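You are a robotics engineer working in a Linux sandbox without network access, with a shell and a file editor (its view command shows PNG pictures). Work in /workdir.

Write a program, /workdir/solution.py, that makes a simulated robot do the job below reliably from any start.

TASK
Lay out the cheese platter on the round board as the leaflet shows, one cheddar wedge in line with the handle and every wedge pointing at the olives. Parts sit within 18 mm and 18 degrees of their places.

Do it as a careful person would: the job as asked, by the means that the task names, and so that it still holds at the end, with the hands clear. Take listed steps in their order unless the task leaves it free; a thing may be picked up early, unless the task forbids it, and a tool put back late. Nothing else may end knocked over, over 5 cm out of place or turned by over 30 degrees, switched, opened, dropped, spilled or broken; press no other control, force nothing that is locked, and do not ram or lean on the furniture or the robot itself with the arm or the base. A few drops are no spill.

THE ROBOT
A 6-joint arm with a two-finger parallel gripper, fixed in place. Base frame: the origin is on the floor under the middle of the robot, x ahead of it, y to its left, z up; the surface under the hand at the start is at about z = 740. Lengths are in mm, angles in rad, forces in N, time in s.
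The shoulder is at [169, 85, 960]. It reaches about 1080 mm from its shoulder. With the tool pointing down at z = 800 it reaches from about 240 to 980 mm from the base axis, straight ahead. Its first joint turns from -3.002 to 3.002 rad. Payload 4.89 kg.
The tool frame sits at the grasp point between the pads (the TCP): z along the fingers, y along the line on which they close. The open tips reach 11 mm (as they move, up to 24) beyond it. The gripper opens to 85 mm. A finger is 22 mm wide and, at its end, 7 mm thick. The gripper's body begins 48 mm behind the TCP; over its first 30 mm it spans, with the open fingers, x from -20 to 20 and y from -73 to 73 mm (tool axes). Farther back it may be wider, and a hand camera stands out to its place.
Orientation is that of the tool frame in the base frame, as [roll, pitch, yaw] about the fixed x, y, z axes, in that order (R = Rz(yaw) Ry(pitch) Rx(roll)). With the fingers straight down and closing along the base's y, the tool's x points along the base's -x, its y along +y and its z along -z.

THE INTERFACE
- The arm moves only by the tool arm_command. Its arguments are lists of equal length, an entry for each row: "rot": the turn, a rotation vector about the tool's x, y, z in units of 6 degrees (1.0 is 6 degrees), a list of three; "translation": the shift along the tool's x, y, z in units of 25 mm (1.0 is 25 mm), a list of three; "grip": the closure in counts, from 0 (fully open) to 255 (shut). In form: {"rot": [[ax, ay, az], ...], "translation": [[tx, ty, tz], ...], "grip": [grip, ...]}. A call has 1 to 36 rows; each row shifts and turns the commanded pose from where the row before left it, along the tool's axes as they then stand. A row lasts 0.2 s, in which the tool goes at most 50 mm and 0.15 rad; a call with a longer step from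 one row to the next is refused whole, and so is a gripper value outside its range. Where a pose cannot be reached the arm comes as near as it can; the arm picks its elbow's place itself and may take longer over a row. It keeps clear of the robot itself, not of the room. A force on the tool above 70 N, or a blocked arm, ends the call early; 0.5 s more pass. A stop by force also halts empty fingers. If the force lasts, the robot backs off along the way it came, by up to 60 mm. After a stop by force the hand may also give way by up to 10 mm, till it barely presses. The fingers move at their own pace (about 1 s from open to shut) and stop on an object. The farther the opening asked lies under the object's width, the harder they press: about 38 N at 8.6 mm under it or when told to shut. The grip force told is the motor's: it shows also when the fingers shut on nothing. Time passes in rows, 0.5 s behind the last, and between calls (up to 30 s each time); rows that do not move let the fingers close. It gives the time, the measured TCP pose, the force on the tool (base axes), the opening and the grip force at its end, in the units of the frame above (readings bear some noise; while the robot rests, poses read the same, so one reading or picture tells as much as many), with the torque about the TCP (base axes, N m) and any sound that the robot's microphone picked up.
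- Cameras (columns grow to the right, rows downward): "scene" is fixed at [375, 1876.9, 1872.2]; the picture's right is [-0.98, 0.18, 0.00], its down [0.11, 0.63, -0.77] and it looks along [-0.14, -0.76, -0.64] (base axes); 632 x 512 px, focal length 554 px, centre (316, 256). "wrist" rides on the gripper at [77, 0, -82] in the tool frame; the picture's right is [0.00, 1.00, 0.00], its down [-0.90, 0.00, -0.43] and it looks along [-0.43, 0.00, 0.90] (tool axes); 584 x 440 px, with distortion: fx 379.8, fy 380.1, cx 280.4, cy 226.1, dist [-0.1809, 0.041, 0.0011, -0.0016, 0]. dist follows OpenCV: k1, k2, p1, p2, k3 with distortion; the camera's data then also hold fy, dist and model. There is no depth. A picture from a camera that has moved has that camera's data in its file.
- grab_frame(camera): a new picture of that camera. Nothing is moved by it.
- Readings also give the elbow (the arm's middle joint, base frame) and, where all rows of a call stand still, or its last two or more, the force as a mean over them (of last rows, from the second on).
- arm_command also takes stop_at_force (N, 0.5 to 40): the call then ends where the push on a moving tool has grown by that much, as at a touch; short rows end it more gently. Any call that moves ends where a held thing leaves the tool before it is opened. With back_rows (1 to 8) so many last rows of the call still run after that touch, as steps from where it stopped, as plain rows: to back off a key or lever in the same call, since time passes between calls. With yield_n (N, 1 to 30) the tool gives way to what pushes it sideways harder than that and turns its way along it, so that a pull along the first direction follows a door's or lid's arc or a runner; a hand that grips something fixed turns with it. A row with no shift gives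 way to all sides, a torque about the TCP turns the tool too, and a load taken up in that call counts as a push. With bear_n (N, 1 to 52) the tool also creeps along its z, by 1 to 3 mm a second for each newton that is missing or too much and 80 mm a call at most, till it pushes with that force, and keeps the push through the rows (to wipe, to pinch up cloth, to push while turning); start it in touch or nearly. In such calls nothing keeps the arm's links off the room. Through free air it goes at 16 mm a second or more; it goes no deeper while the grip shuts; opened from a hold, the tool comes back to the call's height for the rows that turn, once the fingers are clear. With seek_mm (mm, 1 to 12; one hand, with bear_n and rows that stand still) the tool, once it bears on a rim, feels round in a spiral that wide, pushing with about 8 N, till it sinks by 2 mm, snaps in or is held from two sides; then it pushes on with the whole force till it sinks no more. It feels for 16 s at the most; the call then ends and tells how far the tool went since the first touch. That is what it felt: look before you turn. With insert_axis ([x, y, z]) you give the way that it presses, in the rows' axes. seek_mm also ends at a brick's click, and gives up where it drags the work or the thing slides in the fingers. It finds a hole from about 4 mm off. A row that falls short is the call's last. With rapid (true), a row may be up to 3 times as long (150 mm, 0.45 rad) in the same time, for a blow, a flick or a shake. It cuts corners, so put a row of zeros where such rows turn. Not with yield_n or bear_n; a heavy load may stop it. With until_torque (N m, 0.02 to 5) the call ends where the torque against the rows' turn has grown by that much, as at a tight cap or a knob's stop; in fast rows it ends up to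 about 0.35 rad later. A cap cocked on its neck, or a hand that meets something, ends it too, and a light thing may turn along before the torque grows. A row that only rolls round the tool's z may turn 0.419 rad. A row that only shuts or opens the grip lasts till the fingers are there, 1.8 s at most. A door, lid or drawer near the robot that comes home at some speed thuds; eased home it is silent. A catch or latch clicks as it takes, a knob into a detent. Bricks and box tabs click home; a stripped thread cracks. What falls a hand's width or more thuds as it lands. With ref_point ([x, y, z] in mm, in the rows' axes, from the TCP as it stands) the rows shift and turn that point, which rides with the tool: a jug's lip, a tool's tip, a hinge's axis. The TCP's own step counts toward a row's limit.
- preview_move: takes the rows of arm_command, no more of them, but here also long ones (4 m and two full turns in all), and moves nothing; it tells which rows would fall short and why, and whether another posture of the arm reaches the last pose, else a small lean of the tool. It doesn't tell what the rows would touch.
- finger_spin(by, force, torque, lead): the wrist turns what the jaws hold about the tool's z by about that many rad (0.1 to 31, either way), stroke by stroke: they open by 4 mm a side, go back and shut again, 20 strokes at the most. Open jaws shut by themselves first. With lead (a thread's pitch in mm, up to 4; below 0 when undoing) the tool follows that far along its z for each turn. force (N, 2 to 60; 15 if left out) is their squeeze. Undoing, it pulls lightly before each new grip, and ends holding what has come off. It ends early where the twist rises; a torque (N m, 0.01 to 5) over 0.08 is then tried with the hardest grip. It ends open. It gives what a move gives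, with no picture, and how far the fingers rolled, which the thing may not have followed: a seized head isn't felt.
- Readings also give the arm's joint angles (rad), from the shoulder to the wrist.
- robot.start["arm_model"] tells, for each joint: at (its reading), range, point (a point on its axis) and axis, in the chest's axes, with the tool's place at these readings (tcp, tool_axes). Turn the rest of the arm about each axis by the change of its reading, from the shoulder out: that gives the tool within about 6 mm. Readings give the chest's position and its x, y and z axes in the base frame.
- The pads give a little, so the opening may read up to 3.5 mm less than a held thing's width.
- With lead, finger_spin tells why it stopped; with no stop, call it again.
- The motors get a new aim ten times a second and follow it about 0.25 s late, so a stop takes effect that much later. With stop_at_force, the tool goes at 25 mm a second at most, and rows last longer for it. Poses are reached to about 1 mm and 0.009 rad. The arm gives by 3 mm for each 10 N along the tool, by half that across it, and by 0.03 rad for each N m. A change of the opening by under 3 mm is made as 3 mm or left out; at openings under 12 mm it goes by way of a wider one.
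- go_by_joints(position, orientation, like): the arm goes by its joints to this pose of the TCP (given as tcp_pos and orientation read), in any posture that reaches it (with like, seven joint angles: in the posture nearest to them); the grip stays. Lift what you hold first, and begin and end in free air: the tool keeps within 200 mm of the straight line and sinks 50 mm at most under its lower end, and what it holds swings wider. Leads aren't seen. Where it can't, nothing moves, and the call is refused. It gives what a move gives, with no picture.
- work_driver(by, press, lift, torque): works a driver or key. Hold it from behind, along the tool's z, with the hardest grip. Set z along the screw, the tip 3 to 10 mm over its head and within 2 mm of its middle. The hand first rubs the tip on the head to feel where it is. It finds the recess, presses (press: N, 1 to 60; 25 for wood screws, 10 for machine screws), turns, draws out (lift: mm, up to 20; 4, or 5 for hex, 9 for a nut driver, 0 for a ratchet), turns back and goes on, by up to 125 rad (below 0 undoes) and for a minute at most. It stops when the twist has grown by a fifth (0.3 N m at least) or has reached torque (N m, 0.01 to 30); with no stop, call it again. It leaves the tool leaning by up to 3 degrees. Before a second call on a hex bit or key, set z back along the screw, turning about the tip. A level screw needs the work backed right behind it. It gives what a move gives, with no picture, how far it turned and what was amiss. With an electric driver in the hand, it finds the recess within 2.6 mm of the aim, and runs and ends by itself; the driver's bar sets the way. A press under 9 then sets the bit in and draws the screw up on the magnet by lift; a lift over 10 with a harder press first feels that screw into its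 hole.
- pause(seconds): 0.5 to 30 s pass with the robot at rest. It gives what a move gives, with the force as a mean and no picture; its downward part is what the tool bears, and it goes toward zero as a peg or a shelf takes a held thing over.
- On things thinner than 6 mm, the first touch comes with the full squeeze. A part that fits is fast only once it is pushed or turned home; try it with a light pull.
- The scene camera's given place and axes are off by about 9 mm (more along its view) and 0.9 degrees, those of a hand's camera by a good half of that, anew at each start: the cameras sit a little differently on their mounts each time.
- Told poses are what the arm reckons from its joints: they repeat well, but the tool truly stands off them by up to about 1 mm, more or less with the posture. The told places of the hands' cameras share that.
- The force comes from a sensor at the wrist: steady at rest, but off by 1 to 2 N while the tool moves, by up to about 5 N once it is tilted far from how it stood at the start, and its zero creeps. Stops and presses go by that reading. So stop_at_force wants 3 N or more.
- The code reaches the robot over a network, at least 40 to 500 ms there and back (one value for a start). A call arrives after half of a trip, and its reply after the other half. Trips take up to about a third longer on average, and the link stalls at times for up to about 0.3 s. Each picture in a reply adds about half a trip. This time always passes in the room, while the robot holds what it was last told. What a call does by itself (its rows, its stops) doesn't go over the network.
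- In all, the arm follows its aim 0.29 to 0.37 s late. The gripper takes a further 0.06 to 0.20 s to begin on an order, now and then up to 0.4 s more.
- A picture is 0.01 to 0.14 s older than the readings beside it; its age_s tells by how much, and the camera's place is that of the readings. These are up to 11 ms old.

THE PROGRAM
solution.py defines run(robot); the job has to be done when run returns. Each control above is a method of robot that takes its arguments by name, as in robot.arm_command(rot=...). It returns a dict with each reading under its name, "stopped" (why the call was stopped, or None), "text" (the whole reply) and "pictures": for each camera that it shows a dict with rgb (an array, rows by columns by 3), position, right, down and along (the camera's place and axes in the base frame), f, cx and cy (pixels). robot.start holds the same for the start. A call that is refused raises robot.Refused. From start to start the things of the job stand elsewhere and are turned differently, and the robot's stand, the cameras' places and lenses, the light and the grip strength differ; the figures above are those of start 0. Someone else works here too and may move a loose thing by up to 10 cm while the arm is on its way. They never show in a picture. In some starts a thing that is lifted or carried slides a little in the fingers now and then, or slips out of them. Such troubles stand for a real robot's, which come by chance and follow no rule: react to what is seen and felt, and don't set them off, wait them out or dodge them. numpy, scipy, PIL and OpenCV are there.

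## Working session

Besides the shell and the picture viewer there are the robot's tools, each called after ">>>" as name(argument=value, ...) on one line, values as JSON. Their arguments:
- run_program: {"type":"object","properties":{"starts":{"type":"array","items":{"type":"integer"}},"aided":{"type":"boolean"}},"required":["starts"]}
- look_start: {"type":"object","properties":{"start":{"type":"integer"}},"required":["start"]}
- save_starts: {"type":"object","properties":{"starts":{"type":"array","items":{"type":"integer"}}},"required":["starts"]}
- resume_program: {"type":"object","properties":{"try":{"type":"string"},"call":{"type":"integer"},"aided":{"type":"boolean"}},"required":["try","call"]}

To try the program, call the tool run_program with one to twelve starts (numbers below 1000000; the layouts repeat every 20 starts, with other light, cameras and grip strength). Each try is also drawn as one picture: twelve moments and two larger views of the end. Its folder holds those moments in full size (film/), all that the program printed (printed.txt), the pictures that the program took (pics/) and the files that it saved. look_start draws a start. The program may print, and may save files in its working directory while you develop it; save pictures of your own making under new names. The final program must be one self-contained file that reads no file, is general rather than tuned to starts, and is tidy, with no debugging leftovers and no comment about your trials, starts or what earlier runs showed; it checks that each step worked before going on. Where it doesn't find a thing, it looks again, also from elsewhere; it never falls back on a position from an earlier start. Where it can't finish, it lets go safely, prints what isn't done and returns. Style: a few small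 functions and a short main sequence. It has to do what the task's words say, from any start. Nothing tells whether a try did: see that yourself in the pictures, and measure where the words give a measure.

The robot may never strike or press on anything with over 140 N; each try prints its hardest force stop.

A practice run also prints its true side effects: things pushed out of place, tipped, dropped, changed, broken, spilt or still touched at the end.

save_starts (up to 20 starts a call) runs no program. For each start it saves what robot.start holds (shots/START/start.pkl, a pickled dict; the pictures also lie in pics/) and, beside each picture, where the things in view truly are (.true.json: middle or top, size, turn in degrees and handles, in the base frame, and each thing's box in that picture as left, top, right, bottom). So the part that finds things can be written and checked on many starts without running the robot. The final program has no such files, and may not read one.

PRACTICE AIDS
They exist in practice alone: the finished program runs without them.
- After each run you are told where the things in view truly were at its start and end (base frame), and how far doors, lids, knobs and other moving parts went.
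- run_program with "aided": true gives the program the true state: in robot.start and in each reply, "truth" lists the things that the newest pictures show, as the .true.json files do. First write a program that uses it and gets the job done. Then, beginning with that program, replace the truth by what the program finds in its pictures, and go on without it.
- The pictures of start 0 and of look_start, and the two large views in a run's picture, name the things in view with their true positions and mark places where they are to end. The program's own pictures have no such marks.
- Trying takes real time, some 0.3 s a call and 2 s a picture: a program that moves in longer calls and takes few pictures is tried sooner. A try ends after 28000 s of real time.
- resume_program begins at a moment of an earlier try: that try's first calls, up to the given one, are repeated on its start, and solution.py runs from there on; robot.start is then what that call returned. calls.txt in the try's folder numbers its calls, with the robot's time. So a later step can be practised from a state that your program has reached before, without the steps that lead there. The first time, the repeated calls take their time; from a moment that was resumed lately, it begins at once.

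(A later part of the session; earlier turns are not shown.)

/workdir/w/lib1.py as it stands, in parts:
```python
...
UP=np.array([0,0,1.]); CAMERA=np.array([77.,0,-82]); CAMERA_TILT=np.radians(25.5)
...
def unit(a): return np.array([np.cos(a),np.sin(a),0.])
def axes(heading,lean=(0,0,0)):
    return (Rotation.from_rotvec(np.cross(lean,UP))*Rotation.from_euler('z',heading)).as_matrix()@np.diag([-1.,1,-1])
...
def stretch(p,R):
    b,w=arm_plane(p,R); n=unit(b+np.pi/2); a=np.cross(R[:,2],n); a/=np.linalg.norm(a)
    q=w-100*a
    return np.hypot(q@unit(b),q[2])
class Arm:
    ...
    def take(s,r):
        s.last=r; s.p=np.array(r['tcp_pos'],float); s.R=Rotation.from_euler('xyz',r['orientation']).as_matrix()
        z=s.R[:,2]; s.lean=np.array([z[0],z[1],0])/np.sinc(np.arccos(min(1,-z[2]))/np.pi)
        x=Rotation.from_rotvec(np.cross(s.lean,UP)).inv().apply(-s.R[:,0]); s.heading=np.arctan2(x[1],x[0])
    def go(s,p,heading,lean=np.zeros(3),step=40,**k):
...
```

>>> run_program(starts=[3,14], aided=true)

```text
start 3: the program crashed; ended at 194 s after 95 calls; force stops 0; side effects: none; picture: runs/007_start3/film.png
truly, at the start (base frame, mm): round board middle [770.0, -205.0, 748.0], turned -135.0 degrees; small olive bowl middle [585.0, -491.0, 761.0], turned -133.0 degrees; thick cheddar wedge middle [1085.0, 58.0, 754.0], turned -43.0 degrees; thick brie wedge middle [1013.0, 124.0, 755.0], turned -40.0 degrees; cranberry cheese bar middle [943.0, 188.0, 753.0], turned -128.0 degrees; ham roll middle [475.0, -289.0, 753.0], turned -136.0 degrees; honey pot middle [590.0, -395.0, 758.0], turned -133.0 degrees; salami rose middle [529.0, -339.0, 756.0], turned -133.0 degrees; thick cheddar wedge middle [1035.0, 3.0, 754.0], turned -39.0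 degrees; thick brie wedge middle [963.0, 70.0, 755.0], turned -43.0 degrees; cranberry cheese bar middle [893.0, 134.0, 753.0], turned -132.0 degrees; ham roll middle [425.0, -343.0, 753.0], turned -133.0 degrees; almond pot middle [531.0, -442.0, 758.0], turned -133.0 degrees; salami rose middle [479.0, -393.0, 756.0], turned -83.0 degrees; thick cheddar wedge middle [985.0, -51.0, 754.0], turned -35.0 degrees; thick brie wedge middle [913.0, 15.0, 755.0], turned -46.0 degrees
truly, at the end (base frame, mm): round board middle [770.0, -205.0, 748.0], turned -135.0 degrees; small olive bowl middle [750.0, -185.0, 773.0], turned -44.0 degrees; thick cheddar wedge middle [1085.0, 58.0, 754.0], turned -43.0 degrees; thick brie wedge middle [824.0, -165.0, 767.0], turned 15.0 degrees; cranberry cheese bar middle [943.0, 188.0, 753.0], turned -128.0 degrees; ham roll middle [475.0, -289.0, 753.0], turned -136.0 degrees; honey pot middle [590.0, -395.0, 758.0], turned -133.0 degrees; salami rose middle [529.0, -339.0, 756.0], turned -133.0 degrees; thick cheddar wedge middle [770.0, -110.0, 766.0], turned 75.0 degrees; thick brie wedge middle [695.0, -130.0, 767.0], turned 136.0 degrees; cranberry cheese bar middle [893.0, 134.0, 753.0], turned -132.0 degrees; ham roll middle [425.0, -343.0, 753.0], turned -133.0 degrees; almond pot middle [531.0, -442.0, 758.0], turned -133.0 degrees; salami rose middle [479.0, -393.0, 756.0], turned -83.0 degrees; thick cheddar wedge middle [676.0, -204.0, 766.0], turned -164.0 degrees; thick brie wedge middle [730.0, -258.0, 767.0], turned -104.0 degrees
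.0], [0.0, 0.0, 1.0]]
stopped in row 12: the force on the tool changed by as much as was asked; the commanded pose now lies on the row's line, as far along as the tool got
brie [ 0.  0. 73.] 0.66 [(30.0, 0.1), (27.7, 2.9)] 2.6 err [ 0.1  1.2 11. ] 1.0
SHORT [ 695. -130.  780.] 2.5 0.4 538 stopped in row 12: the force on the tool changed by as much as was asked; the commanded pose now lies on the row's line, as far along as the tool got allow a turn about the tool's z of: [2.618, -3.316]
chest position: [0.2, -0.0, 960.1]
chest axes: [[1.0, 0.0, 0.0], [0.0, 1.0, 0.0], [0.0, 0.0, 1.0]]
stopped in row 12: the force on the tool changed by as much as was asked; the commanded pose now lies on the row's line, as far along as the tool got
brie [  0.   0. 141.] -2.46 [(30.0, 0.0), (27.7, 2.1), (27.0, 8.4)] 8.1 err [-0.4  0.4 11. ] 1.0
SHORT [ 818. -167.  783.] 1.2 0.2 595 stopped in row 12: the force on the tool changed by as much as was asked; the commanded pose now lies on the row's line, as far along as the tool got allow a turn about the tool's z of: [0.524, -5.411]
chest position: [0.2, -0.0, 960.1]
chest axes: [[1.0, 0.0, 0.0], [0.0, 1.0, 0.0], [0.0, 0.0, 1.0]]
stopped in row 12: the force on the tool changed by as much as was asked; the commanded pose now lies on the row's line, as far along as the tool got
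brie [  0.  20. 139.] -2.43 [(30.0, 0.0), (27.7, 3.0)] 3.3 err [-0.2 -0.1 11. ] 0.0
cheddar [  0.  10. 137.] 0.42 [(28.1, 0.1), (27.0, 6.1)] 6.1 err [ 0.5  0.8 10. ] 1.0
SHORT [ 768. -117.  783.] 2.3 0.3 605 stopped in row 11: the force on the tool changed by as much as was asked; the commanded pose now lies on the row's line, as far along as the tool got allow a turn about the tool's z of: [1.571, -4.363]
chest position: [0.2, -0.0, 960.1]
chest axes: [[1.0, 0.0, 0.0], [0.0, 1.0, 0.0], [0.0, 0.0, 1.0]]
stopped in row 11: the force on the tool changed by as much as was asked; the commanded pose now lies on the row's line, as far along as the tool got
cheddar [  0.  20. 146.] -2.57 [(28.1, 0.1), (26.2, 4.9)] 5.1 err [ 0.2  0.5 10. ] 0.0
Traceback (most recent call last):
  File "solution.py", line 97, in run
    _,p,hd,lean,q,hq,lq,info=plan(); a.g=counts(w+22)
    ^^^^^^^^^^^^^^^^^^^^^^^^
TypeError: cannot unpack non-iterable NoneType object

start 14: the program ran to its end; ended at 537 s after 261 calls; force stops 0; side effects: rosette ham0 broken; picture: runs/007_start14/film.png
truly, at the start (base frame, mm): round board middle [489.0, 350.0, 748.0], turned -90.0 degrees; small olive bowl middle [561.0, 8.0, 761.0], turned -95.0 degrees; thick cheddar wedge middle [549.0, 748.0, 754.0], turned 2.0 degrees; thick brie wedge middle [451.0, 745.0, 755.0], turned 5.0 degrees; cranberry cheese bar middle [356.0, 743.0, 753.0], turned -83.0 degrees; ham roll middle [350.0, 100.0, 753.0], turned -98.0 degrees; honey pot middle [506.0, 87.0, 758.0], turned -95.0 degrees; salami rose middle [424.0, 94.0, 756.0], turned -95.0 degrees; thick cheddar wedge middle [550.0, 674.0, 754.0], turned 6.0 degrees; thick brie wedge middle [453.0, 672.0, 755.0], turned 2.0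 degrees; cranberry cheese bar middle [358.0, 669.0, 753.0], turned -87.0 degrees; ham roll middle [344.0, 27.0, 753.0], turned -95.0 degrees; almond pot middle [488.0, 14.0, 758.0], turned -95.0 degrees; salami rose middle [417.0, 20.0, 756.0], turned -45.0 degrees; thick cheddar wedge middle [552.0, 600.0, 754.0], turned 10.0 degrees; thick brie wedge middle [454.0, 598.0, 755.0], turned -1.0 degrees
truly, at the end (base frame, mm): round board middle [490.0, 350.0, 748.0], turned -90.0 degrees; small olive bowl middle [461.0, 350.0, 773.0], turned 0.0 degrees; thick cheddar wedge middle [538.0, 350.0, 766.0], turned 0.0 degrees; thick brie wedge middle [499.0, 416.0, 767.0], turned 60.0 degrees; cranberry cheese bar middle [601.0, 350.0, 765.0], turned 0.0 degrees; ham roll middle [530.0, 228.0, 765.0], turned -60.0 degrees; honey pot middle [568.0, 412.0, 770.0], turned -150.0 degrees; salami rose middle [567.0, 288.0, 768.0], turned -30.0 degrees; thick cheddar wedge middle [421.0, 417.0, 766.0], turned 119.0 degrees; thick brie wedge middle [385.0, 350.0, 767.0], turned -180.0 degrees; cranberry cheese bar middle [391.0, 472.0, 765.0], turned -60.0 degrees; ham roll middle [320.0, 349.0, 765.0], turned 0.0 degrees; almond pot middle [354.0, 412.0, 770.0], turned -30.0 degrees; salami rose middle [354.0, 287.0, 768.0], turned -150.0 degrees; thick cheddar wedge middle [422.0, 283.0, 766.0], turned -121.0 degrees; thick brie wedge middle [500.0, 284.0, 767.0], turned -60.0 degrees
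anded pose now lies on the row's line, as far along as the tool got allow a turn about the tool's z of: [3.316, -2.618]
chest position: [-0.1, 0.0, 960.1]
chest axes: [[1.0, 0.0, 0.0], [0.0, 1.0, 0.0], [0.0, 0.0, 1.0]]
stopped in row 12: the force on the tool changed by as much as was asked; the commanded pose now lies on the row's line, as far along as the tool got
ham [ 0.  0. 19.] 0.01 [(22.1, 0.0), (19.7, 1.9), (18.7, 1.1), (13.3, 4.5)] 4.6 err [-0.5 -0.8  9. ] 0.0
SHORT [390. 229. 781.] 1.3 0.4 286 stopped in row 12: the force on the tool changed by as much as was asked; the commanded pose now lies on the row's line, as far along as the tool got  allow a turn about the tool's z of: [2.269, -3.84]
chest position: [-0.1, 0.0, 960.1]
chest axes: [[1.0, 0.0, 0.0], [0.0, 1.0, 0.0], [0.0, 0.0, 1.0]]
stopped in row 12: the force on the tool changed by as much as was asked; the commanded pose now lies on the row's line, as far along as the tool got
bar [ 0.  0. 49.] 0.85 [(23.1, 0.1), (21.8, 9.6)] 9.2 err [ 0.  0. 10.] 0.0
SHORT [358. 669. 836.] 4.3 0.4 631 None 3, -0.04, 0.01]
gripper_width: 44.5
grip_force: 0.1
joint angles: [0.962, 0.724, 0.0, 1.375, 2.103, 1.567, 0.915]
elbow: [214.8, 235.1, 1278.2]
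joints allow a turn about the tool's z of: [2.094, -3.84]
chest position: [-0.1, 0.0, 960.1]
chest axes: [[1.0, 0.0, 0.0], [0.0, 1.0, 0.0], [0.0, 0.0, 1.0]]
SHORT [390. 471. 781.] 1.7 0.3 464 stopped in row 11: the force on the tool changed by as much as was asked; the commanded pose now lies on the row's line, as far along as the tool got allow a turn about the tool's z of: [2.793, -3.142]
chest position: [-0.1, 0.0, 960.1]
chest axes: [[1.0, 0.0, 0.0], [0.0, 1.0, 0.0], [0.0, 0.0, 1.0]]
stopped in row 11: the force on the tool changed by as much as was asked; the commanded pose now lies on the row's line, as far along as the tool got
bar [ 0.  0. 52.] 0.92 [(23.1, 0.1), (22.1, 9.5)] 9.9 err [0.5 0.8 9. ] 0.0
SHORT [600. 350. 781.] 2.0 0.3 534 stopped in row 12: the force on the tool changed by as much as was asked; the commanded pose now lies on the row's line, as far along as the tool got allow a turn about the tool's z of: [4.189, -1.745]
chest position: [-0.1, 0.0, 960.1]
chest axes: [[1.0, 0.0, 0.0], [0.0, 1.0, 0.0], [0.0, 0.0, 1.0]]
stopped in row 12: the force on the tool changed by as much as was asked; the commanded pose now lies on the row's line, as far along as the tool got
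bar [ 0.  0. 69.] 0.9 [(23.1, 0.0), (21.8, 9.1)] 8.8 err [0.5 0.  9. ] 0.0
```

```bash
cd /workdir; grep -E '^(olive|brie|cheddar|honey|almond|cranberry|rose|ham|bar|MOVED)' runs/007_start14/printed.txt; grep -E '^(olive|MOVED)' runs/007_start3/printed.txt; grep SHORT runs/007_start14/printed.txt | cut -c1-60 | tail -9
```

```text
olive [ 0.  0. 63.] -0.17 [(56.4, 0.0), (54.4, 2.4), (54.4, 20.0)] 20.3 err [ 0.5  0.  17. ] 0.0
brie [ 0.  0. 78.] 0.82 [(29.2, 0.1), (27.5, 2.3), (26.5, 14.2)] 14.8 err [ 1.   0.7 11. ] 0.0
brie [  0.   0. 132.] -2.3 [(29.6, 0.0), (27.2, 6.6)] 6.3 err [ 1.5  0.  11. ] 0.0
brie [ 0.  0. 48.] 0.84 [(29.6, 0.0), (26.5, 0.1), (25.5, 8.6)] 8.6 err [ 0.  -0.7 11. ] 0.0
cheddar [  0.   0. 141.] 0.53 [(27.9, 0.0), (25.5, 4.0)] 3.8 err [-1.  -1.3 10. ] -1.0
cheddar [ 0.  0. 85.] 0.67 [(27.9, 0.0), (25.8, 4.9)] 5.1 err [-1.   0.3 10. ] -1.0
cheddar [ 0.  0. 46.] 0.81 [(27.2, 0.1), (25.8, 4.5)] 4.5 err [ 0.5  0.  10. ] 0.0
honey [ 0.  0. 87.] -0.02 [(47.6, 0.0), (45.2, 35.1)] 3.2 err [ 0.1  0.  14. ] 0.0
almond [ 0.  0. 21.] -0.2 [(47.3, 0.2), (45.6, 3.6)] 3.8 err [ 0.9  0.  14. ] -0.0
cranberry [ 0.  0. 21.] -0.36 [(47.3, 0.0), (45.6, 3.7)] 3.0 err [ 0.  0. 10.] 0.0
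rose [ 0.  0. 76.] -1.33 [(35.4, 0.1), (33.7, 2.7)] 3.1 err [ 0.  0. 10.] 0.0
rose [ 0.  0. 85.] -1.12 [(35.7, 0.0), (40.1, 0.0), (34.0, 17.1)] 17.2 err [ 0.9 -1.  12. ] 0.0
rose [ 0.  0. 44.] -0.02 [(35.7, 0.1), (42.2, 0.1), (34.0, 20.8)] 20.3 err [-0.9  0.  12. ] 0.0
ham [ 0.  0. 63.] -0.57 [(22.4, 0.0), (19.0, 3.3)] 3.1 err [ 0.  0. 10.] 0.0
ham [ 0.  0. 55.] -0.3 [(22.8, 0.0), (19.0, 3.6)] 3.7 err [-0.5 -1.   9. ] 0.0
ham [ 0.  0. 19.] 0.01 [(22.1, 0.0), (19.7, 1.9), (18.7, 1.1), (13.3, 4.5)] 4.6 err [-0.5 -0.8  9. ] 0.0
bar [ 0.  0. 49.] 0.85 [(23.1, 0.1), (21.8, 9.6)] 9.2 err [ 0.  0. 10.] 0.0
bar [ 0.  0. 52.] 0.92 [(23.1, 0.1), (22.1, 9.5)] 9.9 err [0.5 0.8 9. ] 0.0
bar [ 0.  0. 69.] 0.9 [(23.1, 0.0), (21.8, 9.1)] 8.8 err [0.5 0.  9. ] 0.0
olive [ 0.  0. 71.] -0.18 [(56.2, 0.1), (54.3, 2.8)] 2.3 err [ 0.2 -0.2 17. ] 1.0
SHORT [353. 288. 780.] 2.1 0.3 295 stopped in row 12: the fo
SHORT [568. 288. 780.] 2.4 0.1 472 stopped in row 12: the fo
SHORT [530. 471. 781.] 1.6 0.1 556 stopped in row 12: the fo
SHORT [320. 350. 781.] 2.8 0.3 321 stopped in row 12: the fo
SHORT [530. 229. 781.] 1.8 0.2 411 stopped in row 12: the fo
SHORT [390. 229. 781.] 1.3 0.4 286 stopped in row 12: the fo
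SHORT [358. 669. 836.] 4.3 0.4 631 None 3, -0.04, 0.01]
SHORT [390. 471. 781.] 1.7 0.3 464 stopped in row 11: the fo
SHORT [600. 350. 781.] 2.0 0.3 534 stopped in row 12: the fo
```

View /workdir/runs/007_start14/film.png

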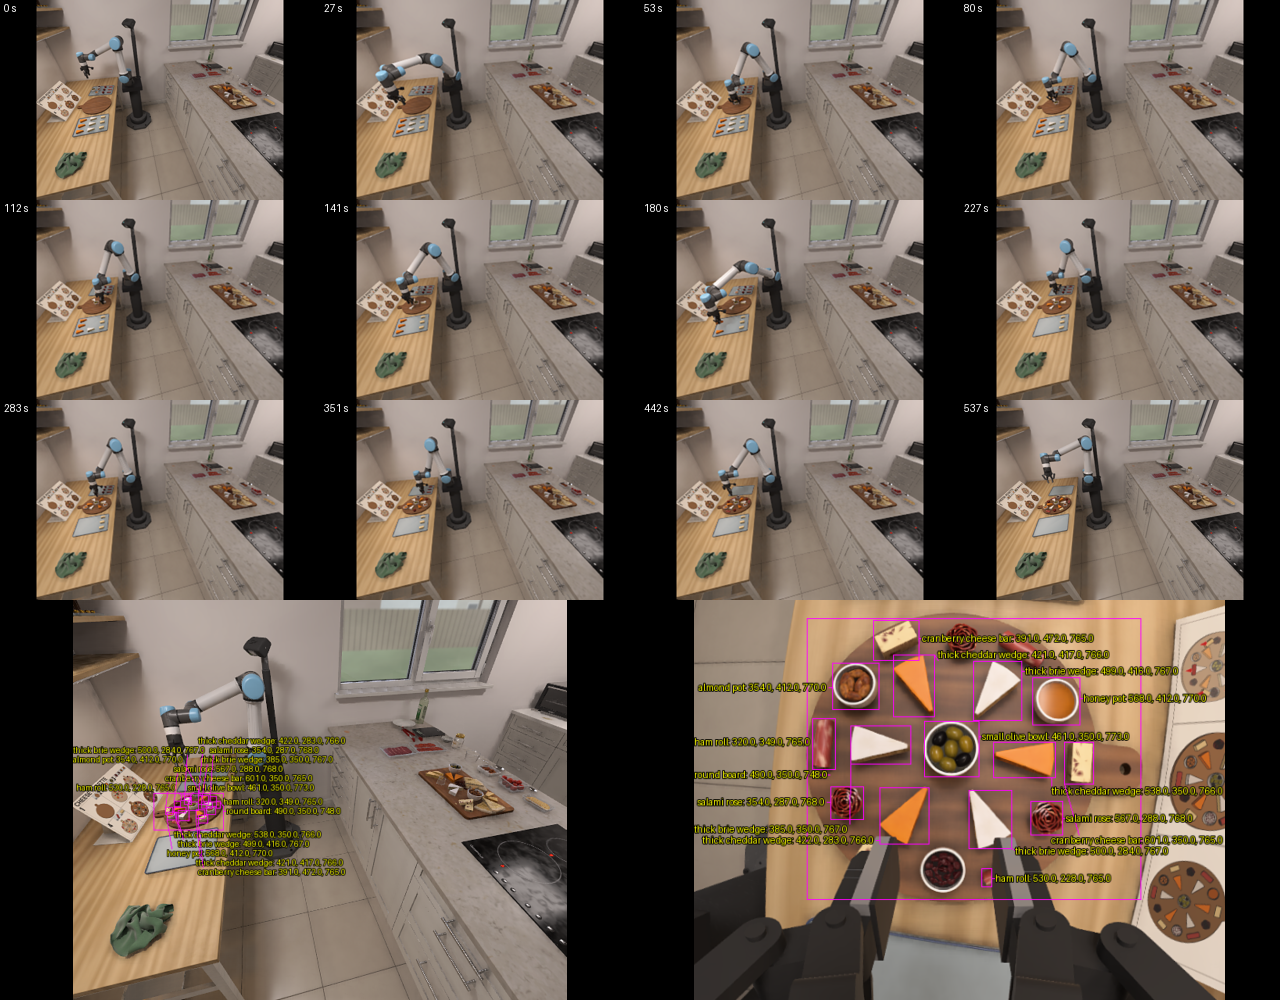

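```bash
cd /workdir; python3 - <<'E'
import sys;sys.path.insert(0,'w')
from lib1 import *
c=np.array([1085,58,755.]);a=np.radians(-43)
for dl in(0,16,24,32,40,48):
  for roll in (0,8):
    row=[]
    for th in(20,25,30,35,40,45,50):
        t=np.radians(th);hd=a+np.radians(dl);lean=t*unit(hd)+np.radians(roll)*unit(hd+np.pi/2);R=axes(hd+np.pi,lean)
        z=23.6*np.cos(t)+11*np.sin(t)+3;p=c-R[:,2]*(z-11)/np.cos(t)
        row.append((round(stretch(p,R)),round(stretch(p+UP*60,R))))
    print(dl,roll,row)
E
cat w/lib1.py > solution.py; cat >> solution.py <<'E'
def tip(w): return 24-13.3*((w-12)/73)**2
def counts(w): return int(np.clip(round((85-w)*3),0,255))
def run(robot):
    a=Arm(robot); T=robot.start['truth']
    def grip(w,n=4):
        a.g=counts(w); log=[]
        for i in range(n):
            a.take(robot.arm_command(rot=[[0,0,0]],translation=[[0,0,0]],grip=[a.g])); log.append((a.last['clock'],a.last['gripper_width'],a.last['grip_force']))
        print(w,log)
    def thing(n,k=0): return [t for t in T if n in t['name']][k]
    a.go(a.p*[1,1,0]+UP*1000,0)
    for n,k,w,asks in(('cheddar',2,26,(23.5,20,12)),('brie',2,27,(24.5,21,12)),('bar',1,22,(19.5,10)),('rose',0,34,(31.5,20)),('ham',0,22,(17,)),('ham',1,22,(15.3,))):
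        t=thing(n,k); y=np.radians(t['yaw']+(0 if n in('cheddar','brie') else 90)); p=np.array(t['centre']); p[2]=744+tip(w)+3
        print(n,k); a.g=counts(w+22); a.go(p+UP*70,y); a.go(p,y,step=10)
        for x in asks: grip(x,3)
        a.go(p+UP*40,y,step=10); print(a.last['gripper_width'],a.last['grip_force']); a.go(p,y,step=10); grip(w+14,1); a.go(p+UP*70,y)
E
```

```text
0 0 [(861, 864), (849, 851), (839, 840), (830, 830), (823, 821), (818, 815), (816, 811)]
0 8 [(837, 839), (826, 827), (816, 816), (808, 807), (802, 800), (798, 794), (797, 791)]
16 0 [(846, 849), (831, 833), (817, 818), (806, 805), (796, 794), (789, 785), (784, 779)]
16 8 [(829, 831), (814, 816), (801, 801), (790, 789), (781, 778), (774, 770), (770, 764)]
24 0 [(841, 843), (824, 826), (809, 810), (797, 795), (786, 783), (778, 773), (772, 766)]
24 8 [(828, 830), (812, 813), (797, 797), (785, 783), (775, 771), (767, 762), (761, 755)]
32 0 [(837, 839), (819, 821), (804, 804), (790, 789), (778, 776), (769, 765), (763, 757)]
32 8 [(828, 831), (811, 812), (796, 796), (782, 781), (771, 768), (762, 757), (756, 749)]
40 0 [(834, 837), (816, 818), (800, 800), (786, 784), (774, 771), (764, 759), (757, 751)]
40 8 [(831, 833), (813, 814), (797, 797), (782, 781), (770, 767), (761, 756), (754, 748)]
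48 0 [(834, 836), (815, 817), (799, 799), (784, 783), (772, 769), (762, 757), (755, 748)]
48 8 [(835, 838), (816, 818), (800, 800), (785, 784), (773, 770), (763, 759), (756, 750)]
```

>>> run_program(starts=[4], aided=true)

```text
start 4: the program ran to its end; ended at 118 s after 73 calls; force stops 0; side effects: rosette ham0 broken; rosette brie2 broken; picture: runs/008_start4/film.png
truly, at the start (base frame, mm): round board middle [629.0, -205.0, 748.0], turned -135.0 degrees; small olive bowl middle [460.0, -481.0, 761.0], turned -134.0 degrees; thick cheddar wedge middle [948.0, 51.0, 754.0], turned -41.0 degrees; thick brie wedge middle [874.0, 115.0, 755.0], turned -38.0 degrees; cranberry cheese bar middle [803.0, 178.0, 753.0], turned -126.0 degrees; ham roll middle [353.0, -277.0, 753.0], turned -137.0 degrees; honey pot middle [467.0, -385.0, 758.0], turned -134.0 degrees; salami rose middle [407.0, -328.0, 756.0], turned -134.0 degrees; thick cheddar wedge middle [899.0, -5.0, 754.0], turned -37.0 degrees; thick brie wedge middle [826.0, 60.0, 755.0], turned -41.0 degrees; cranberry cheese bar middle [754.0, 122.0, 753.0], turned -130.0 degrees; ham roll middle [302.0, -331.0, 753.0], turned -134.0 degrees; almond pot middle [407.0, -431.0, 758.0], turned -134.0 degrees; salami rose middle [356.0, -382.0, 756.0], turned -84.0 degrees; thick cheddar wedge middle [851.0, -60.0, 754.0], turned -33.0 degrees; thick brie wedge middle [777.0, 4.0, 755.0], turned -44.0 degrees
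truly, at the end (base frame, mm): round board middle [629.0, -205.0, 748.0], turned -135.0 degrees; small olive bowl middle [460.0, -481.0, 761.0], turned -134.0 degrees; thick cheddar wedge middle [948.0, 51.0, 754.0], turned -41.0 degrees; thick brie wedge middle [874.0, 115.0, 755.0], turned -38.0 degrees; cranberry cheese bar middle [803.0, 178.0, 753.0], turned -126.0 degrees; ham roll middle [353.0, -277.0, 753.0], turned -137.0 degrees; honey pot middle [467.0, -385.0, 758.0], turned -134.0 degrees; salami rose middle [406.0, -328.0, 756.0], turned -133.0 degrees; thick cheddar wedge middle [899.0, -5.0, 754.0], turned -37.0 degrees; thick brie wedge middle [826.0, 60.0, 755.0], turned -41.0 degrees; cranberry cheese bar middle [754.0, 122.0, 753.0], turned -130.0 degrees; ham roll middle [302.0, -331.0, 753.0], turned -134.0 degrees; almond pot middle [407.0, -431.0, 758.0], turned -134.0 degrees; salami rose middle [356.0, -382.0, 756.0], turned -84.0 degrees; thick cheddar wedge middle [851.0, -60.0, 754.0], turned -33.0 degrees; thick brie wedge middle [776.0, 5.0, 755.0], turned -44.0 degrees
cheddar 2
23.5 [(11.1, 26.0, 10.9), (12.2, 26.0, 10.6), (13.2, 26.0, 10.7)]
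20 [(15.1, 26.0, 34.7), (16.2, 26.0, 35.2), (17.4, 26.0, 34.9)]
12 [(18.5, 26.0, 35.0), (19.6, 26.0, 35.1), (20.7, 26.0, 35.0)]
26.0 35.3
40 [(26.1, 40.3, 0.1)]
brie 2
24.5 [(33.7, 26.8, 10.8), (34.9, 26.8, 10.9), (36.0, 26.8, 10.0)]
21 [(38.0, 25.5, 21.6), (39.0, 25.5, 21.7), (40.1, 25.5, 21.7)]
12 [(41.8, 23.7, 31.6), (42.9, 22.9, 33.8), (44.0, 22.9, 33.9)]
22.9 33.1
41 [(49.0, 41.1, 0.0)]
bar 1
19.5 [(56.6, 22.1, 10.4), (57.7, 22.1, 10.7), (58.8, 22.1, 10.0)]
10 [(60.2, 21.6, 34.9), (61.3, 21.6, 34.8), (62.4, 21.6, 34.8)]
21.6 34.8
36 [(67.7, 36.4, 0.1)]
rose 0
31.5 [(77.0, 34.1, 17.9), (78.0, 34.1, 18.2), (79.1, 34.1, 17.5)]
20 [(80.4, 34.1, 35.3), (81.5, 34.1, 35.0), (82.7, 34.1, 35.1)]
34.1 35.7
48 [(87.9, 48.1, 0.0)]
ham 0
17 [(95.1, 17.2, 0.2), (96.2, 16.9, 0.1), (97.4, 16.9, 0.0)]
17.2 0.1
36 [(102.7, 35.9, 0.1)]
ham 1
15.3 [(109.5, 17.2, 5.5), (110.6, 17.2, 6.2), (111.7, 17.2, 6.5)]
17.2 6.1
36 [(117.0, 35.6, 0.2)]
```

```bash
cd /workdir; cat w/lib1.py > solution.py; cat >> solution.py <<'E'
def tip(w): return 24-13.3*((w-12)/73)**2
def counts(w): return int(np.clip(round((85-w)*3),0,255))
def run(robot):
    a=Arm(robot); T=robot.start['truth']
    def grip(w,n=1):
        a.g=counts(w)
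        a.take(robot.arm_command(rot=[[0,0,0]]*n,translation=[[0,0,0]]*n,grip=[a.g]*n)); return '%.1f/%.1f'%(a.last['gripper_width'],a.last['grip_force'])
    def thing(n,k=0):
        L=[t for t in T if n in t['name']]
        return L[k] if k<len(L) else dict(centre=2*np.array(L[1]['centre'])-L[0]['centre'],yaw=L[1]['yaw'])
    a.go(a.p*[1,1,0]+UP*1000,0)
    for n,k,w,x in(('brie',0,27.5,26.3),('brie',1,27.5,25.3),('brie',2,27.5,24),('rose',0,34,32.3),('ham',0,22,20.3),('ham',1,22,19.3),('ham',2,22,18)):
        t=thing(n,k); y=np.radians(t['yaw']+(0 if n in('cheddar','brie') else 90)); p=np.array(t['centre']); p[2]=744+tip(w)+3
        a.g=counts(w+22); a.go(p+UP*70,y); a.go(p,y,step=10)
        for o in (4,20):
            log=[]
            for i in range(7):
                grip(w+o,2); t0=a.last['clock']; s=grip(x); dt=a.last['clock']-t0; log.append(s+'>'+grip(x,3))
            print(n,k,x,'from',o,' '.join(log))
        grip(w+14,1); a.go(p+UP*70,y)
E
```

```text
(no output)
```

>>> run_program(starts=[4,6], aided=true)

```text
start 4: the program ran to its end; ended at 512 s after 323 calls; force stops 0; side effects: rosette brie0 broken; rosette ham1 broken; rosette ham2 broken; picture: runs/009_start4/film.png
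truly, at the start (base frame, mm): round board middle [629.0, -205.0, 748.0], turned -135.0 degrees; small olive bowl middle [460.0, -481.0, 761.0], turned -134.0 degrees; thick cheddar wedge middle [948.0, 51.0, 754.0], turned -41.0 degrees; thick brie wedge middle [874.0, 115.0, 755.0], turned -38.0 degrees; cranberry cheese bar middle [803.0, 178.0, 753.0], turned -126.0 degrees; ham roll middle [353.0, -277.0, 753.0], turned -137.0 degrees; honey pot middle [467.0, -385.0, 758.0], turned -134.0 degrees; salami rose middle [407.0, -328.0, 756.0], turned -134.0 degrees; thick cheddar wedge middle [899.0, -5.0, 754.0], turned -37.0 degrees; thick brie wedge middle [826.0, 60.0, 755.0], turned -41.0 degrees; cranberry cheese bar middle [754.0, 122.0, 753.0], turned -130.0 degrees; ham roll middle [302.0, -331.0, 753.0], turned -134.0 degrees; almond pot middle [407.0, -431.0, 758.0], turned -134.0 degrees; salami rose middle [356.0, -382.0, 756.0], turned -84.0 degrees; thick cheddar wedge middle [851.0, -60.0, 754.0], turned -33.0 degrees; thick brie wedge middle [777.0, 4.0, 755.0], turned -44.0 degrees
truly, at the end (base frame, mm): round board middle [629.0, -205.0, 748.0], turned -135.0 degrees; small olive bowl middle [460.0, -481.0, 761.0], turned -134.0 degrees; thick cheddar wedge middle [948.0, 51.0, 754.0], turned -41.0 degrees; thick brie wedge middle [874.0, 116.0, 755.0], turned -38.0 degrees; cranberry cheese bar middle [803.0, 178.0, 753.0], turned -126.0 degrees; ham roll middle [353.0, -277.0, 753.0], turned -137.0 degrees; honey pot middle [467.0, -385.0, 758.0], turned -134.0 degrees; salami rose middle [407.0, -327.0, 756.0], turned -133.0 degrees; thick cheddar wedge middle [899.0, -5.0, 754.0], turned -37.0 degrees; thick brie wedge middle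 [824.0, 62.0, 755.0], turned -41.0 degrees; cranberry cheese bar middle [754.0, 122.0, 753.0], turned -130.0 degrees; ham roll middle [302.0, -331.0, 753.0], turned -134.0 degrees; almond pot middle [407.0, -431.0, 758.0], turned -134.0 degrees; salami rose middle [356.0, -382.0, 756.0], turned -84.0 degrees; thick cheddar wedge middle [851.0, -60.0, 754.0], turned -33.0 degrees; thick brie wedge middle [774.0, 7.0, 755.0], turned -44.0 degrees
brie 0 26.3 from 4 27.3/1.9>27.3/2.1 27.3/1.3>27.3/1.0 27.3/2.4>27.3/2.3 27.3/1.2>27.3/1.8 27.3/2.3>27.3/2.0 27.3/1.6>27.3/1.3 27.3/2.1>27.3/2.6
brie 0 26.3 from 20 26.8/0.5>26.5/0.1 26.5/0.0>26.5/0.0 26.5/0.2>26.5/0.1 26.5/0.0>26.5/0.0 26.5/0.1>26.5/0.0 26.5/0.1>26.5/0.1 26.5/0.0>26.5/0.0
brie 1 25.3 from 4 26.8/6.8>26.8/7.7 27.3/4.9>27.3/5.5 34.3/0.8>26.8/7.0 27.3/4.9>27.3/4.9 26.8/6.9>26.8/7.3 26.8/6.8>26.8/6.8 26.8/4.5>26.8/4.6
brie 1 25.3 from 20 25.5/28.0>26.8/4.6 26.8/3.6>26.8/3.8 34.8/0.1>26.5/3.7 26.5/3.6>26.5/3.7 26.5/4.1>26.5/3.7 26.5/4.2>26.5/4.2 26.8/4.1>26.8/3.7
brie 2 24 from 4 26.5/11.6>26.5/11.7 26.8/12.8>26.8/12.9 26.8/13.2>26.8/12.6 27.3/12.9>27.3/12.1 27.3/12.7>27.3/12.2 27.3/16.4>27.3/16.2 27.3/16.0>27.3/15.8
brie 2 24 from 20 27.6/15.4>27.6/16.2 27.6/15.8>27.6/16.1 27.6/17.5>27.6/17.3 28.1/18.0>27.6/17.8 28.1/19.7>28.1/19.4 28.1/20.5>28.1/20.4 28.1/18.7>28.1/18.8
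rose 0 32.3 from 4 34.1/2.2>34.1/3.8 34.1/3.9>34.1/4.3 42.1/0.1>34.1/6.2 34.1/4.2>34.1/2.8 34.1/36.4>34.1/3.5 34.1/36.0>34.1/4.2 34.1/36.6>34.1/4.5
rose 0 32.3 from 20 34.1/36.2>34.1/3.3 34.1/31.1>34.1/4.0 34.1/4.8>34.1/3.7 34.1/35.6>34.1/2.4 34.1/36.7>34.1/3.6 34.1/3.4>34.1/2.4 34.1/4.8>34.1/4.3
ham 0 20.3 from 4 19.2/2.7>19.2/2.2 20.3/1.5>20.3/0.9 20.8/1.1>20.3/1.5 19.2/2.4>19.2/2.5 20.3/1.4>20.3/0.8 20.3/1.2>20.3/0.7 20.8/0.7>20.8/1.2
ham 0 20.3 from 20 19.2/2.8>19.2/2.4 20.3/0.7>20.3/0.9 20.8/2.0>20.8/0.8 20.8/0.8>20.8/0.8 21.3/0.9>21.3/1.1 20.3/1.1>20.3/0.5 20.8/1.1>20.8/0.7
ham 1 19.3 from 4 19.5/0.0>19.5/0.1 19.5/0.2>19.5/0.1 19.5/0.1>19.5/0.0 19.5/0.1>19.5/0.1 19.5/0.1>19.5/0.1 19.5/0.0>19.5/0.1 19.5/0.0>19.5/0.0
ham 1 19.3 from 20 19.5/0.0>19.5/0.0 19.5/0.0>19.5/0.0 19.5/0.0>19.5/0.0 19.5/0.0>19.5/0.0 19.5/0.1>19.5/0.0 19.5/0.0>19.5/0.0 19.5/0.1>19.5/0.1
ham 2 18 from 4 18.5/3.8>18.5/3.8 17.9/4.4>17.9/4.2 18.7/2.6>18.7/2.8 18.7/3.0>18.7/3.5 17.7/0.0>17.9/0.4 17.9/0.8>17.9/0.0 17.9/0.0>17.9/0.1
ham 2 18 from 20 17.9/0.0>17.9/0.0 17.9/0.0>17.9/0.1 17.9/0.1>17.9/0.0 17.9/0.0>17.9/0.1 17.9/0.1>17.9/0.1 17.9/0.1>17.9/0.0 17.9/0.1>17.9/0.1

start 6: the program ran to its end; ended at 513 s after 323 calls; force stops 0; side effects: rosette ham2 broken; picture: runs/009_start6/film.png
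truly, at the start (base frame, mm): round board middle [569.0, -193.0, 748.0], turned -135.0 degrees; small olive bowl middle [362.0, -483.0, 761.0], turned -134.0 degrees; thick cheddar wedge middle [882.0, 33.0, 754.0], turned -46.0 degrees; thick brie wedge middle [814.0, 104.0, 755.0], turned -43.0 degrees; cranberry cheese bar middle [748.0, 172.0, 753.0], turned -131.0 degrees; ham roll middle [258.0, -278.0, 753.0], turned -137.0 degrees; honey pot middle [371.0, -388.0, 758.0], turned -134.0 degrees; salami rose middle [311.0, -330.0, 756.0], turned -134.0 degrees; thick cheddar wedge middle [829.0, -18.0, 754.0], turned -42.0 degrees; thick brie wedge middle [761.0, 53.0, 755.0], turned -46.0 degrees; cranberry cheese bar middle [695.0, 121.0, 753.0], turned -135.0 degrees; ham roll middle [207.0, -331.0, 753.0], turned -134.0 degrees; almond pot middle [310.0, -432.0, 758.0], turned -134.0 degrees; salami rose middle [260.0, -383.0, 756.0], turned -84.0 degrees; thick cheddar wedge middle [775.0, -69.0, 754.0], turned -38.0 degrees; thick brie wedge middle [707.0, 1.0, 755.0], turned -49.0 degrees
truly, at the end (base frame, mm): round board middle [569.0, -193.0, 748.0], turned -135.0 degrees; small olive bowl middle [362.0, -483.0, 761.0], turned -134.0 degrees; thick cheddar wedge middle [882.0, 33.0, 754.0], turned -46.0 degrees; thick brie wedge middle [814.0, 105.0, 755.0], turned -43.0 degrees; cranberry cheese bar middle [748.0, 172.0, 753.0], turned -131.0 degrees; ham roll middle [258.0, -278.0, 753.0], turned -137.0 degrees; honey pot middle [371.0, -388.0, 758.0], turned -134.0 degrees; salami rose middle [311.0, -330.0, 756.0], turned -134.0 degrees; thick cheddar wedge middle [828.0, -18.0, 754.0], turned -42.0 degrees; thick brie wedge middle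 [759.0, 54.0, 755.0], turned -46.0 degrees; cranberry cheese bar middle [695.0, 121.0, 753.0], turned -135.0 degrees; ham roll middle [207.0, -331.0, 753.0], turned -134.0 degrees; almond pot middle [310.0, -432.0, 758.0], turned -134.0 degrees; salami rose middle [260.0, -383.0, 756.0], turned -84.0 degrees; thick cheddar wedge middle [775.0, -69.0, 754.0], turned -38.0 degrees; thick brie wedge middle [704.0, 3.0, 755.0], turned -49.0 degrees
brie 0 26.3 from 4 27.3/1.7>27.3/1.9 27.3/2.0>27.3/1.6 27.3/2.0>27.3/1.8 27.3/2.0>27.3/1.9 27.3/2.5>27.3/1.9 27.3/2.2>27.3/2.3 27.3/1.7>27.3/2.1
brie 0 26.3 from 20 27.6/2.3>27.6/2.3 27.6/2.4>27.6/2.0 27.6/2.1>27.6/2.4 27.6/2.6>27.6/1.8 27.6/1.7>27.6/2.2 27.6/2.8>27.6/2.1 27.6/2.3>27.6/1.7
brie 1 25.3 from 4 27.6/3.3>27.6/3.7 27.6/3.9>27.6/4.2 27.6/4.2>27.6/4.8 27.6/4.5>27.6/4.3 27.6/4.5>27.6/4.1 28.1/4.5>28.1/3.6 28.1/5.2>28.1/5.0
brie 1 25.3 from 20 28.1/4.4>28.1/4.7 28.1/5.2>28.1/5.7 28.1/5.8>28.1/5.6 28.1/5.2>28.1/5.2 28.3/5.4>28.3/4.8 28.3/5.6>28.3/5.3 28.3/5.3>28.3/5.0
brie 2 24 from 4 27.3/5.3>27.3/5.1 27.3/5.5>27.3/5.8 27.3/6.3>27.3/5.6 27.3/6.4>27.3/6.5 27.3/6.5>27.3/6.2 27.6/6.2>27.6/6.5 27.6/7.2>27.6/7.0
brie 2 24 from 20 27.6/6.8>27.6/7.4 27.6/8.0>27.6/7.1 28.1/7.3>28.1/7.5 28.1/9.6>28.1/8.6 28.1/7.9>28.1/8.0 28.1/9.2>28.1/8.8 28.3/9.0>28.3/9.0
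rose 0 32.3 from 4 34.1/2.2>34.1/1.9 34.1/2.0>34.1/1.8 34.1/1.8>34.1/2.0 34.1/1.8>34.1/2.4 34.1/1.8>34.1/2.7 34.1/1.4>34.1/1.6 34.1/1.4>34.1/1.8
rose 0 32.3 from 20 34.1/1.7>34.1/2.0 34.1/2.3>34.1/1.9 34.1/1.9>34.1/1.9 34.1/2.1>34.1/1.9 34.1/2.3>34.1/1.8 34.1/1.7>34.1/1.7 34.1/2.3>34.1/2.1
ham 0 20.3 from 4 26.8/1.0>20.8/1.4 20.3/0.0>20.3/0.1 20.3/0.0>20.3/0.0 20.3/0.0>20.3/0.1 20.3/0.1>20.3/0.0 20.3/0.0>20.3/0.0 20.3/0.0>20.3/0.0
ham 0 20.3 from 20 20.3/0.0>20.3/0.1 20.3/0.0>20.3/0.2 20.3/0.0>20.3/0.1 20.3/0.0>20.3/0.0 20.3/0.1>20.3/0.0 20.3/0.0>20.3/0.1 20.3/0.1>20.3/0.1
ham 1 19.3 from 4 20.0/1.3>20.0/0.9 19.5/1.5>19.5/1.8 20.0/2.5>19.5/1.1 20.0/0.7>20.0/1.0 19.5/1.0>19.5/0.5 28.1/0.1>19.5/1.0 22.1/0.7>20.0/0.1
ham 1 19.3 from 20 19.5/1.2>19.5/1.1 20.0/0.9>20.0/0.7 20.0/0.3>20.0/0.1 19.5/1.6>19.5/1.3 20.0/0.8>20.0/0.7 20.0/0.2>20.0/0.1 19.5/1.0>19.5/1.2
ham 2 18 from 4 13.5/14.6>27.6/0.1 17.9/0.1>17.9/0.0 17.9/0.1>17.9/0.2 17.9/0.0>17.9/0.1 17.9/0.0>17.9/0.1 17.9/0.0>17.9/0.0 17.9/0.0>17.9/0.1
ham 2 18 from 20 17.9/0.1>17.9/0.1 17.9/0.0>17.9/0.0 17.9/0.2>17.9/0.1 17.9/0.1>17.9/0.0 17.9/0.0>17.9/0.0 17.9/0.1>17.9/0.1 17.9/0.1>17.9/0.0
```

```bash
cd /workdir; cat w/lib1.py > solution.py; cat >> solution.py <<'E'
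def tip(w): return 24-13.3*((w-12)/73)**2
def counts(w): return int(np.clip(round((85-w)*3),0,255))
def run(robot):
    a=Arm(robot); T=robot.start['truth']; out=[]
    def grip(w,n=1,dz=0):
        a.g=counts(w)
        a.take(robot.arm_command(rot=[[0,0,0]]*n,translation=[[0,0,dz]]*n,grip=[a.g]*n)); return '%.1f/%.1f'%(a.last['gripper_width'],a.last['grip_force'])
    def thing(n,k=0):
        L=[t for t in T if n in t['name']]
        return L[k] if k<len(L) else dict(centre=2*np.array(L[1]['centre'])-L[0]['centre'],yaw=L[1]['yaw'])
    a.go(a.p*[1,1,0]+UP*1000,0)
    for n,k,w,x in(('bar',0,22,19.3),('ham',0,22,20.3),('ham',1,22,19.3),('ham',2,22,18)):
        t=thing(n,k); y=np.radians(t['yaw']+(0 if n in('cheddar','brie') else 90)); p=np.array(t['centre']); p[2]=744+tip(w)+3
        a.g=counts(75); a.go(p+UP*70,y); a.go(p,y,step=10)
        for i in range(2):
            grip(80,2); t0=a.last['clock']; s=grip(x,1,-0.02); F=[]
            for j in range(9):
                r=robot.grab_frame(camera='wrist'); F.append((r['taken'],r['pictures']['wrist']['age_s'],r['pictures']['wrist']['rgb'][290:330].copy()))
            print(n,k,x,t0,a.last['clock'],s,grip(x,3),a.last['clock'],r['text']); out.append(F)
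        grip(w+14,1); a.go(p+UP*70,y)
    pickle.dump(out,open('out.pkl','wb'))
E
```

```text
(no output)
```

>>> run_program(starts=[0], aided=true)

```text
start 0: the program ran to its end; ended at 90 s after 113 calls; force stops 0; side effects: none; picture: runs/010_start0/film.png
truly, at the start (base frame, mm): round board middle [664.0, -240.0, 748.0], turned -135.0 degrees; small olive bowl middle [488.0, -520.0, 761.0], turned -137.0 degrees; thick cheddar wedge middle [980.0, -3.0, 754.0], turned -52.0 degrees; thick brie wedge middle [920.0, 75.0, 755.0], turned -49.0 degrees; cranberry cheese bar middle [862.0, 150.0, 753.0], turned -137.0 degrees; ham roll middle [394.0, -310.0, 753.0], turned -140.0 degrees; honey pot middle [501.0, -425.0, 758.0], turned -137.0 degrees; salami rose middle [444.0, -364.0, 756.0], turned -137.0 degrees; thick cheddar wedge middle [922.0, -48.0, 754.0], turned -48.0 degrees; thick brie wedge middle [862.0, 30.0, 755.0], turned -52.0 degrees; cranberry cheese bar middle [804.0, 105.0, 753.0], turned -141.0 degrees; ham roll middle [340.0, -360.0, 753.0], turned -137.0 degrees; almond pot middle [438.0, -466.0, 758.0], turned -137.0 degrees; salami rose middle [390.0, -414.0, 756.0], turned -87.0 degrees; thick cheddar wedge middle [863.0, -93.0, 754.0], turned -44.0 degrees; thick brie wedge middle [803.0, -16.0, 755.0], turned -55.0 degrees
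truly, at the end (base frame, mm): round board middle [664.0, -240.0, 748.0], turned -135.0 degrees; small olive bowl middle [488.0, -520.0, 761.0], turned -137.0 degrees; thick cheddar wedge middle [980.0, -3.0, 754.0], turned -52.0 degrees; thick brie wedge middle [920.0, 75.0, 755.0], turned -49.0 degrees; cranberry cheese bar middle [862.0, 150.0, 753.0], turned -137.0 degrees; ham roll middle [394.0, -309.0, 753.0], turned -140.0 degrees; honey pot middle [501.0, -425.0, 758.0], turned -137.0 degrees; salami rose middle [444.0, -364.0, 756.0], turned -137.0 degrees; thick cheddar wedge middle [922.0, -48.0, 754.0], turned -48.0 degrees; thick brie wedge middle [862.0, 30.0, 755.0], turned -52.0 degrees; cranberry cheese bar middle [804.0, 105.0, 753.0], turned -141.0 degrees; ham roll middle [340.0, -360.0, 753.0], turned -137.0 degrees; almond pot middle [438.0, -466.0, 758.0], turned -137.0 degrees; salami rose middle [390.0, -414.0, 756.0], turned -87.0 degrees; thick cheddar wedge middle [863.0, -93.0, 754.0], turned -44.0 degrees; thick brie wedge middle [803.0, -16.0, 755.0], turned -55.0 degrees
bar 0 19.3 9.1 10.9 21.6/8.9 21.6/8.9 14.5 taken
bar 0 19.3 16.6 18.4 22.1/6.3 22.1/6.9 22.0 taken
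SHORT [ 394. -310.  841.] 4.6 0.4 357 None 0.01]
gripper_width: 75.3
grip_force: 0.0
joint angles: [-1.051, 0.169, 0.0, 2.251, 2.424, 1.567, -0.173]
elbow: [100.8, -57.9, 1378.9]
joints allow a turn about the tool's z of: [3.142, -2.793]
chest position: [0.2, -0.1, 959.8]
chest axes: [[1.0, -0.0001, 0.0], [0.0001, 1.0, 0.0], [0.0, 0.0, 1.0]]
ham 0 20.3 32.7 34.6 20.4/1.2 20.4/0.8 38.2 taken
ham 0 20.3 40.2 42.5 20.7/1.1 20.7/1.0 46.2 taken
ham 1 19.3 53.7 55.6 19.6/2.2 19.6/1.5 59.1 taken
ham 1 19.3 61.2 63.2 19.6/1.1 19.6/1.1 66.9 taken
ham 2 18 74.3 76.3 18.8/1.9 18.8/2.8 79.9 taken
ham 2 18 82.0 83.8 18.8/2.4 18.8/1.9 87.5 taken
```

```bash
cd /workdir; cat w/lib1.py > solution.py; cat >> solution.py <<'E'
def counts(w): return int(np.clip(round((85-w)*3),0,255))
def run(robot):
    a=Arm(robot); out={}
    def grip(w,n=1,dz=0):
        a.g=counts(w); t=a.last['clock']
        a.take(robot.arm_command(rot=[[0,0,0]]*n,translation=[[0,0,dz]]*n,grip=[a.g]*n)); return (round(a.last['clock']-t,1),a.last['gripper_width'],a.last['grip_force'])
    for i in range(25):
        for k,w in enumerate((44,26,20.3,26.1,20.31,44.1,20.32,23.4,21.6)):
            out.setdefault((k,w),[]).append(grip(w))
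    for k,v in out.items():
        v=np.array(v); print(k,'dt',' '.join('%d'%round(x*10) for x in v[:,0]),'| w',v[:,1].min(),np.median(v[:,1]),v[:,1].max(),'F',v[:,2].max())
E
```

```text
(no output)
```

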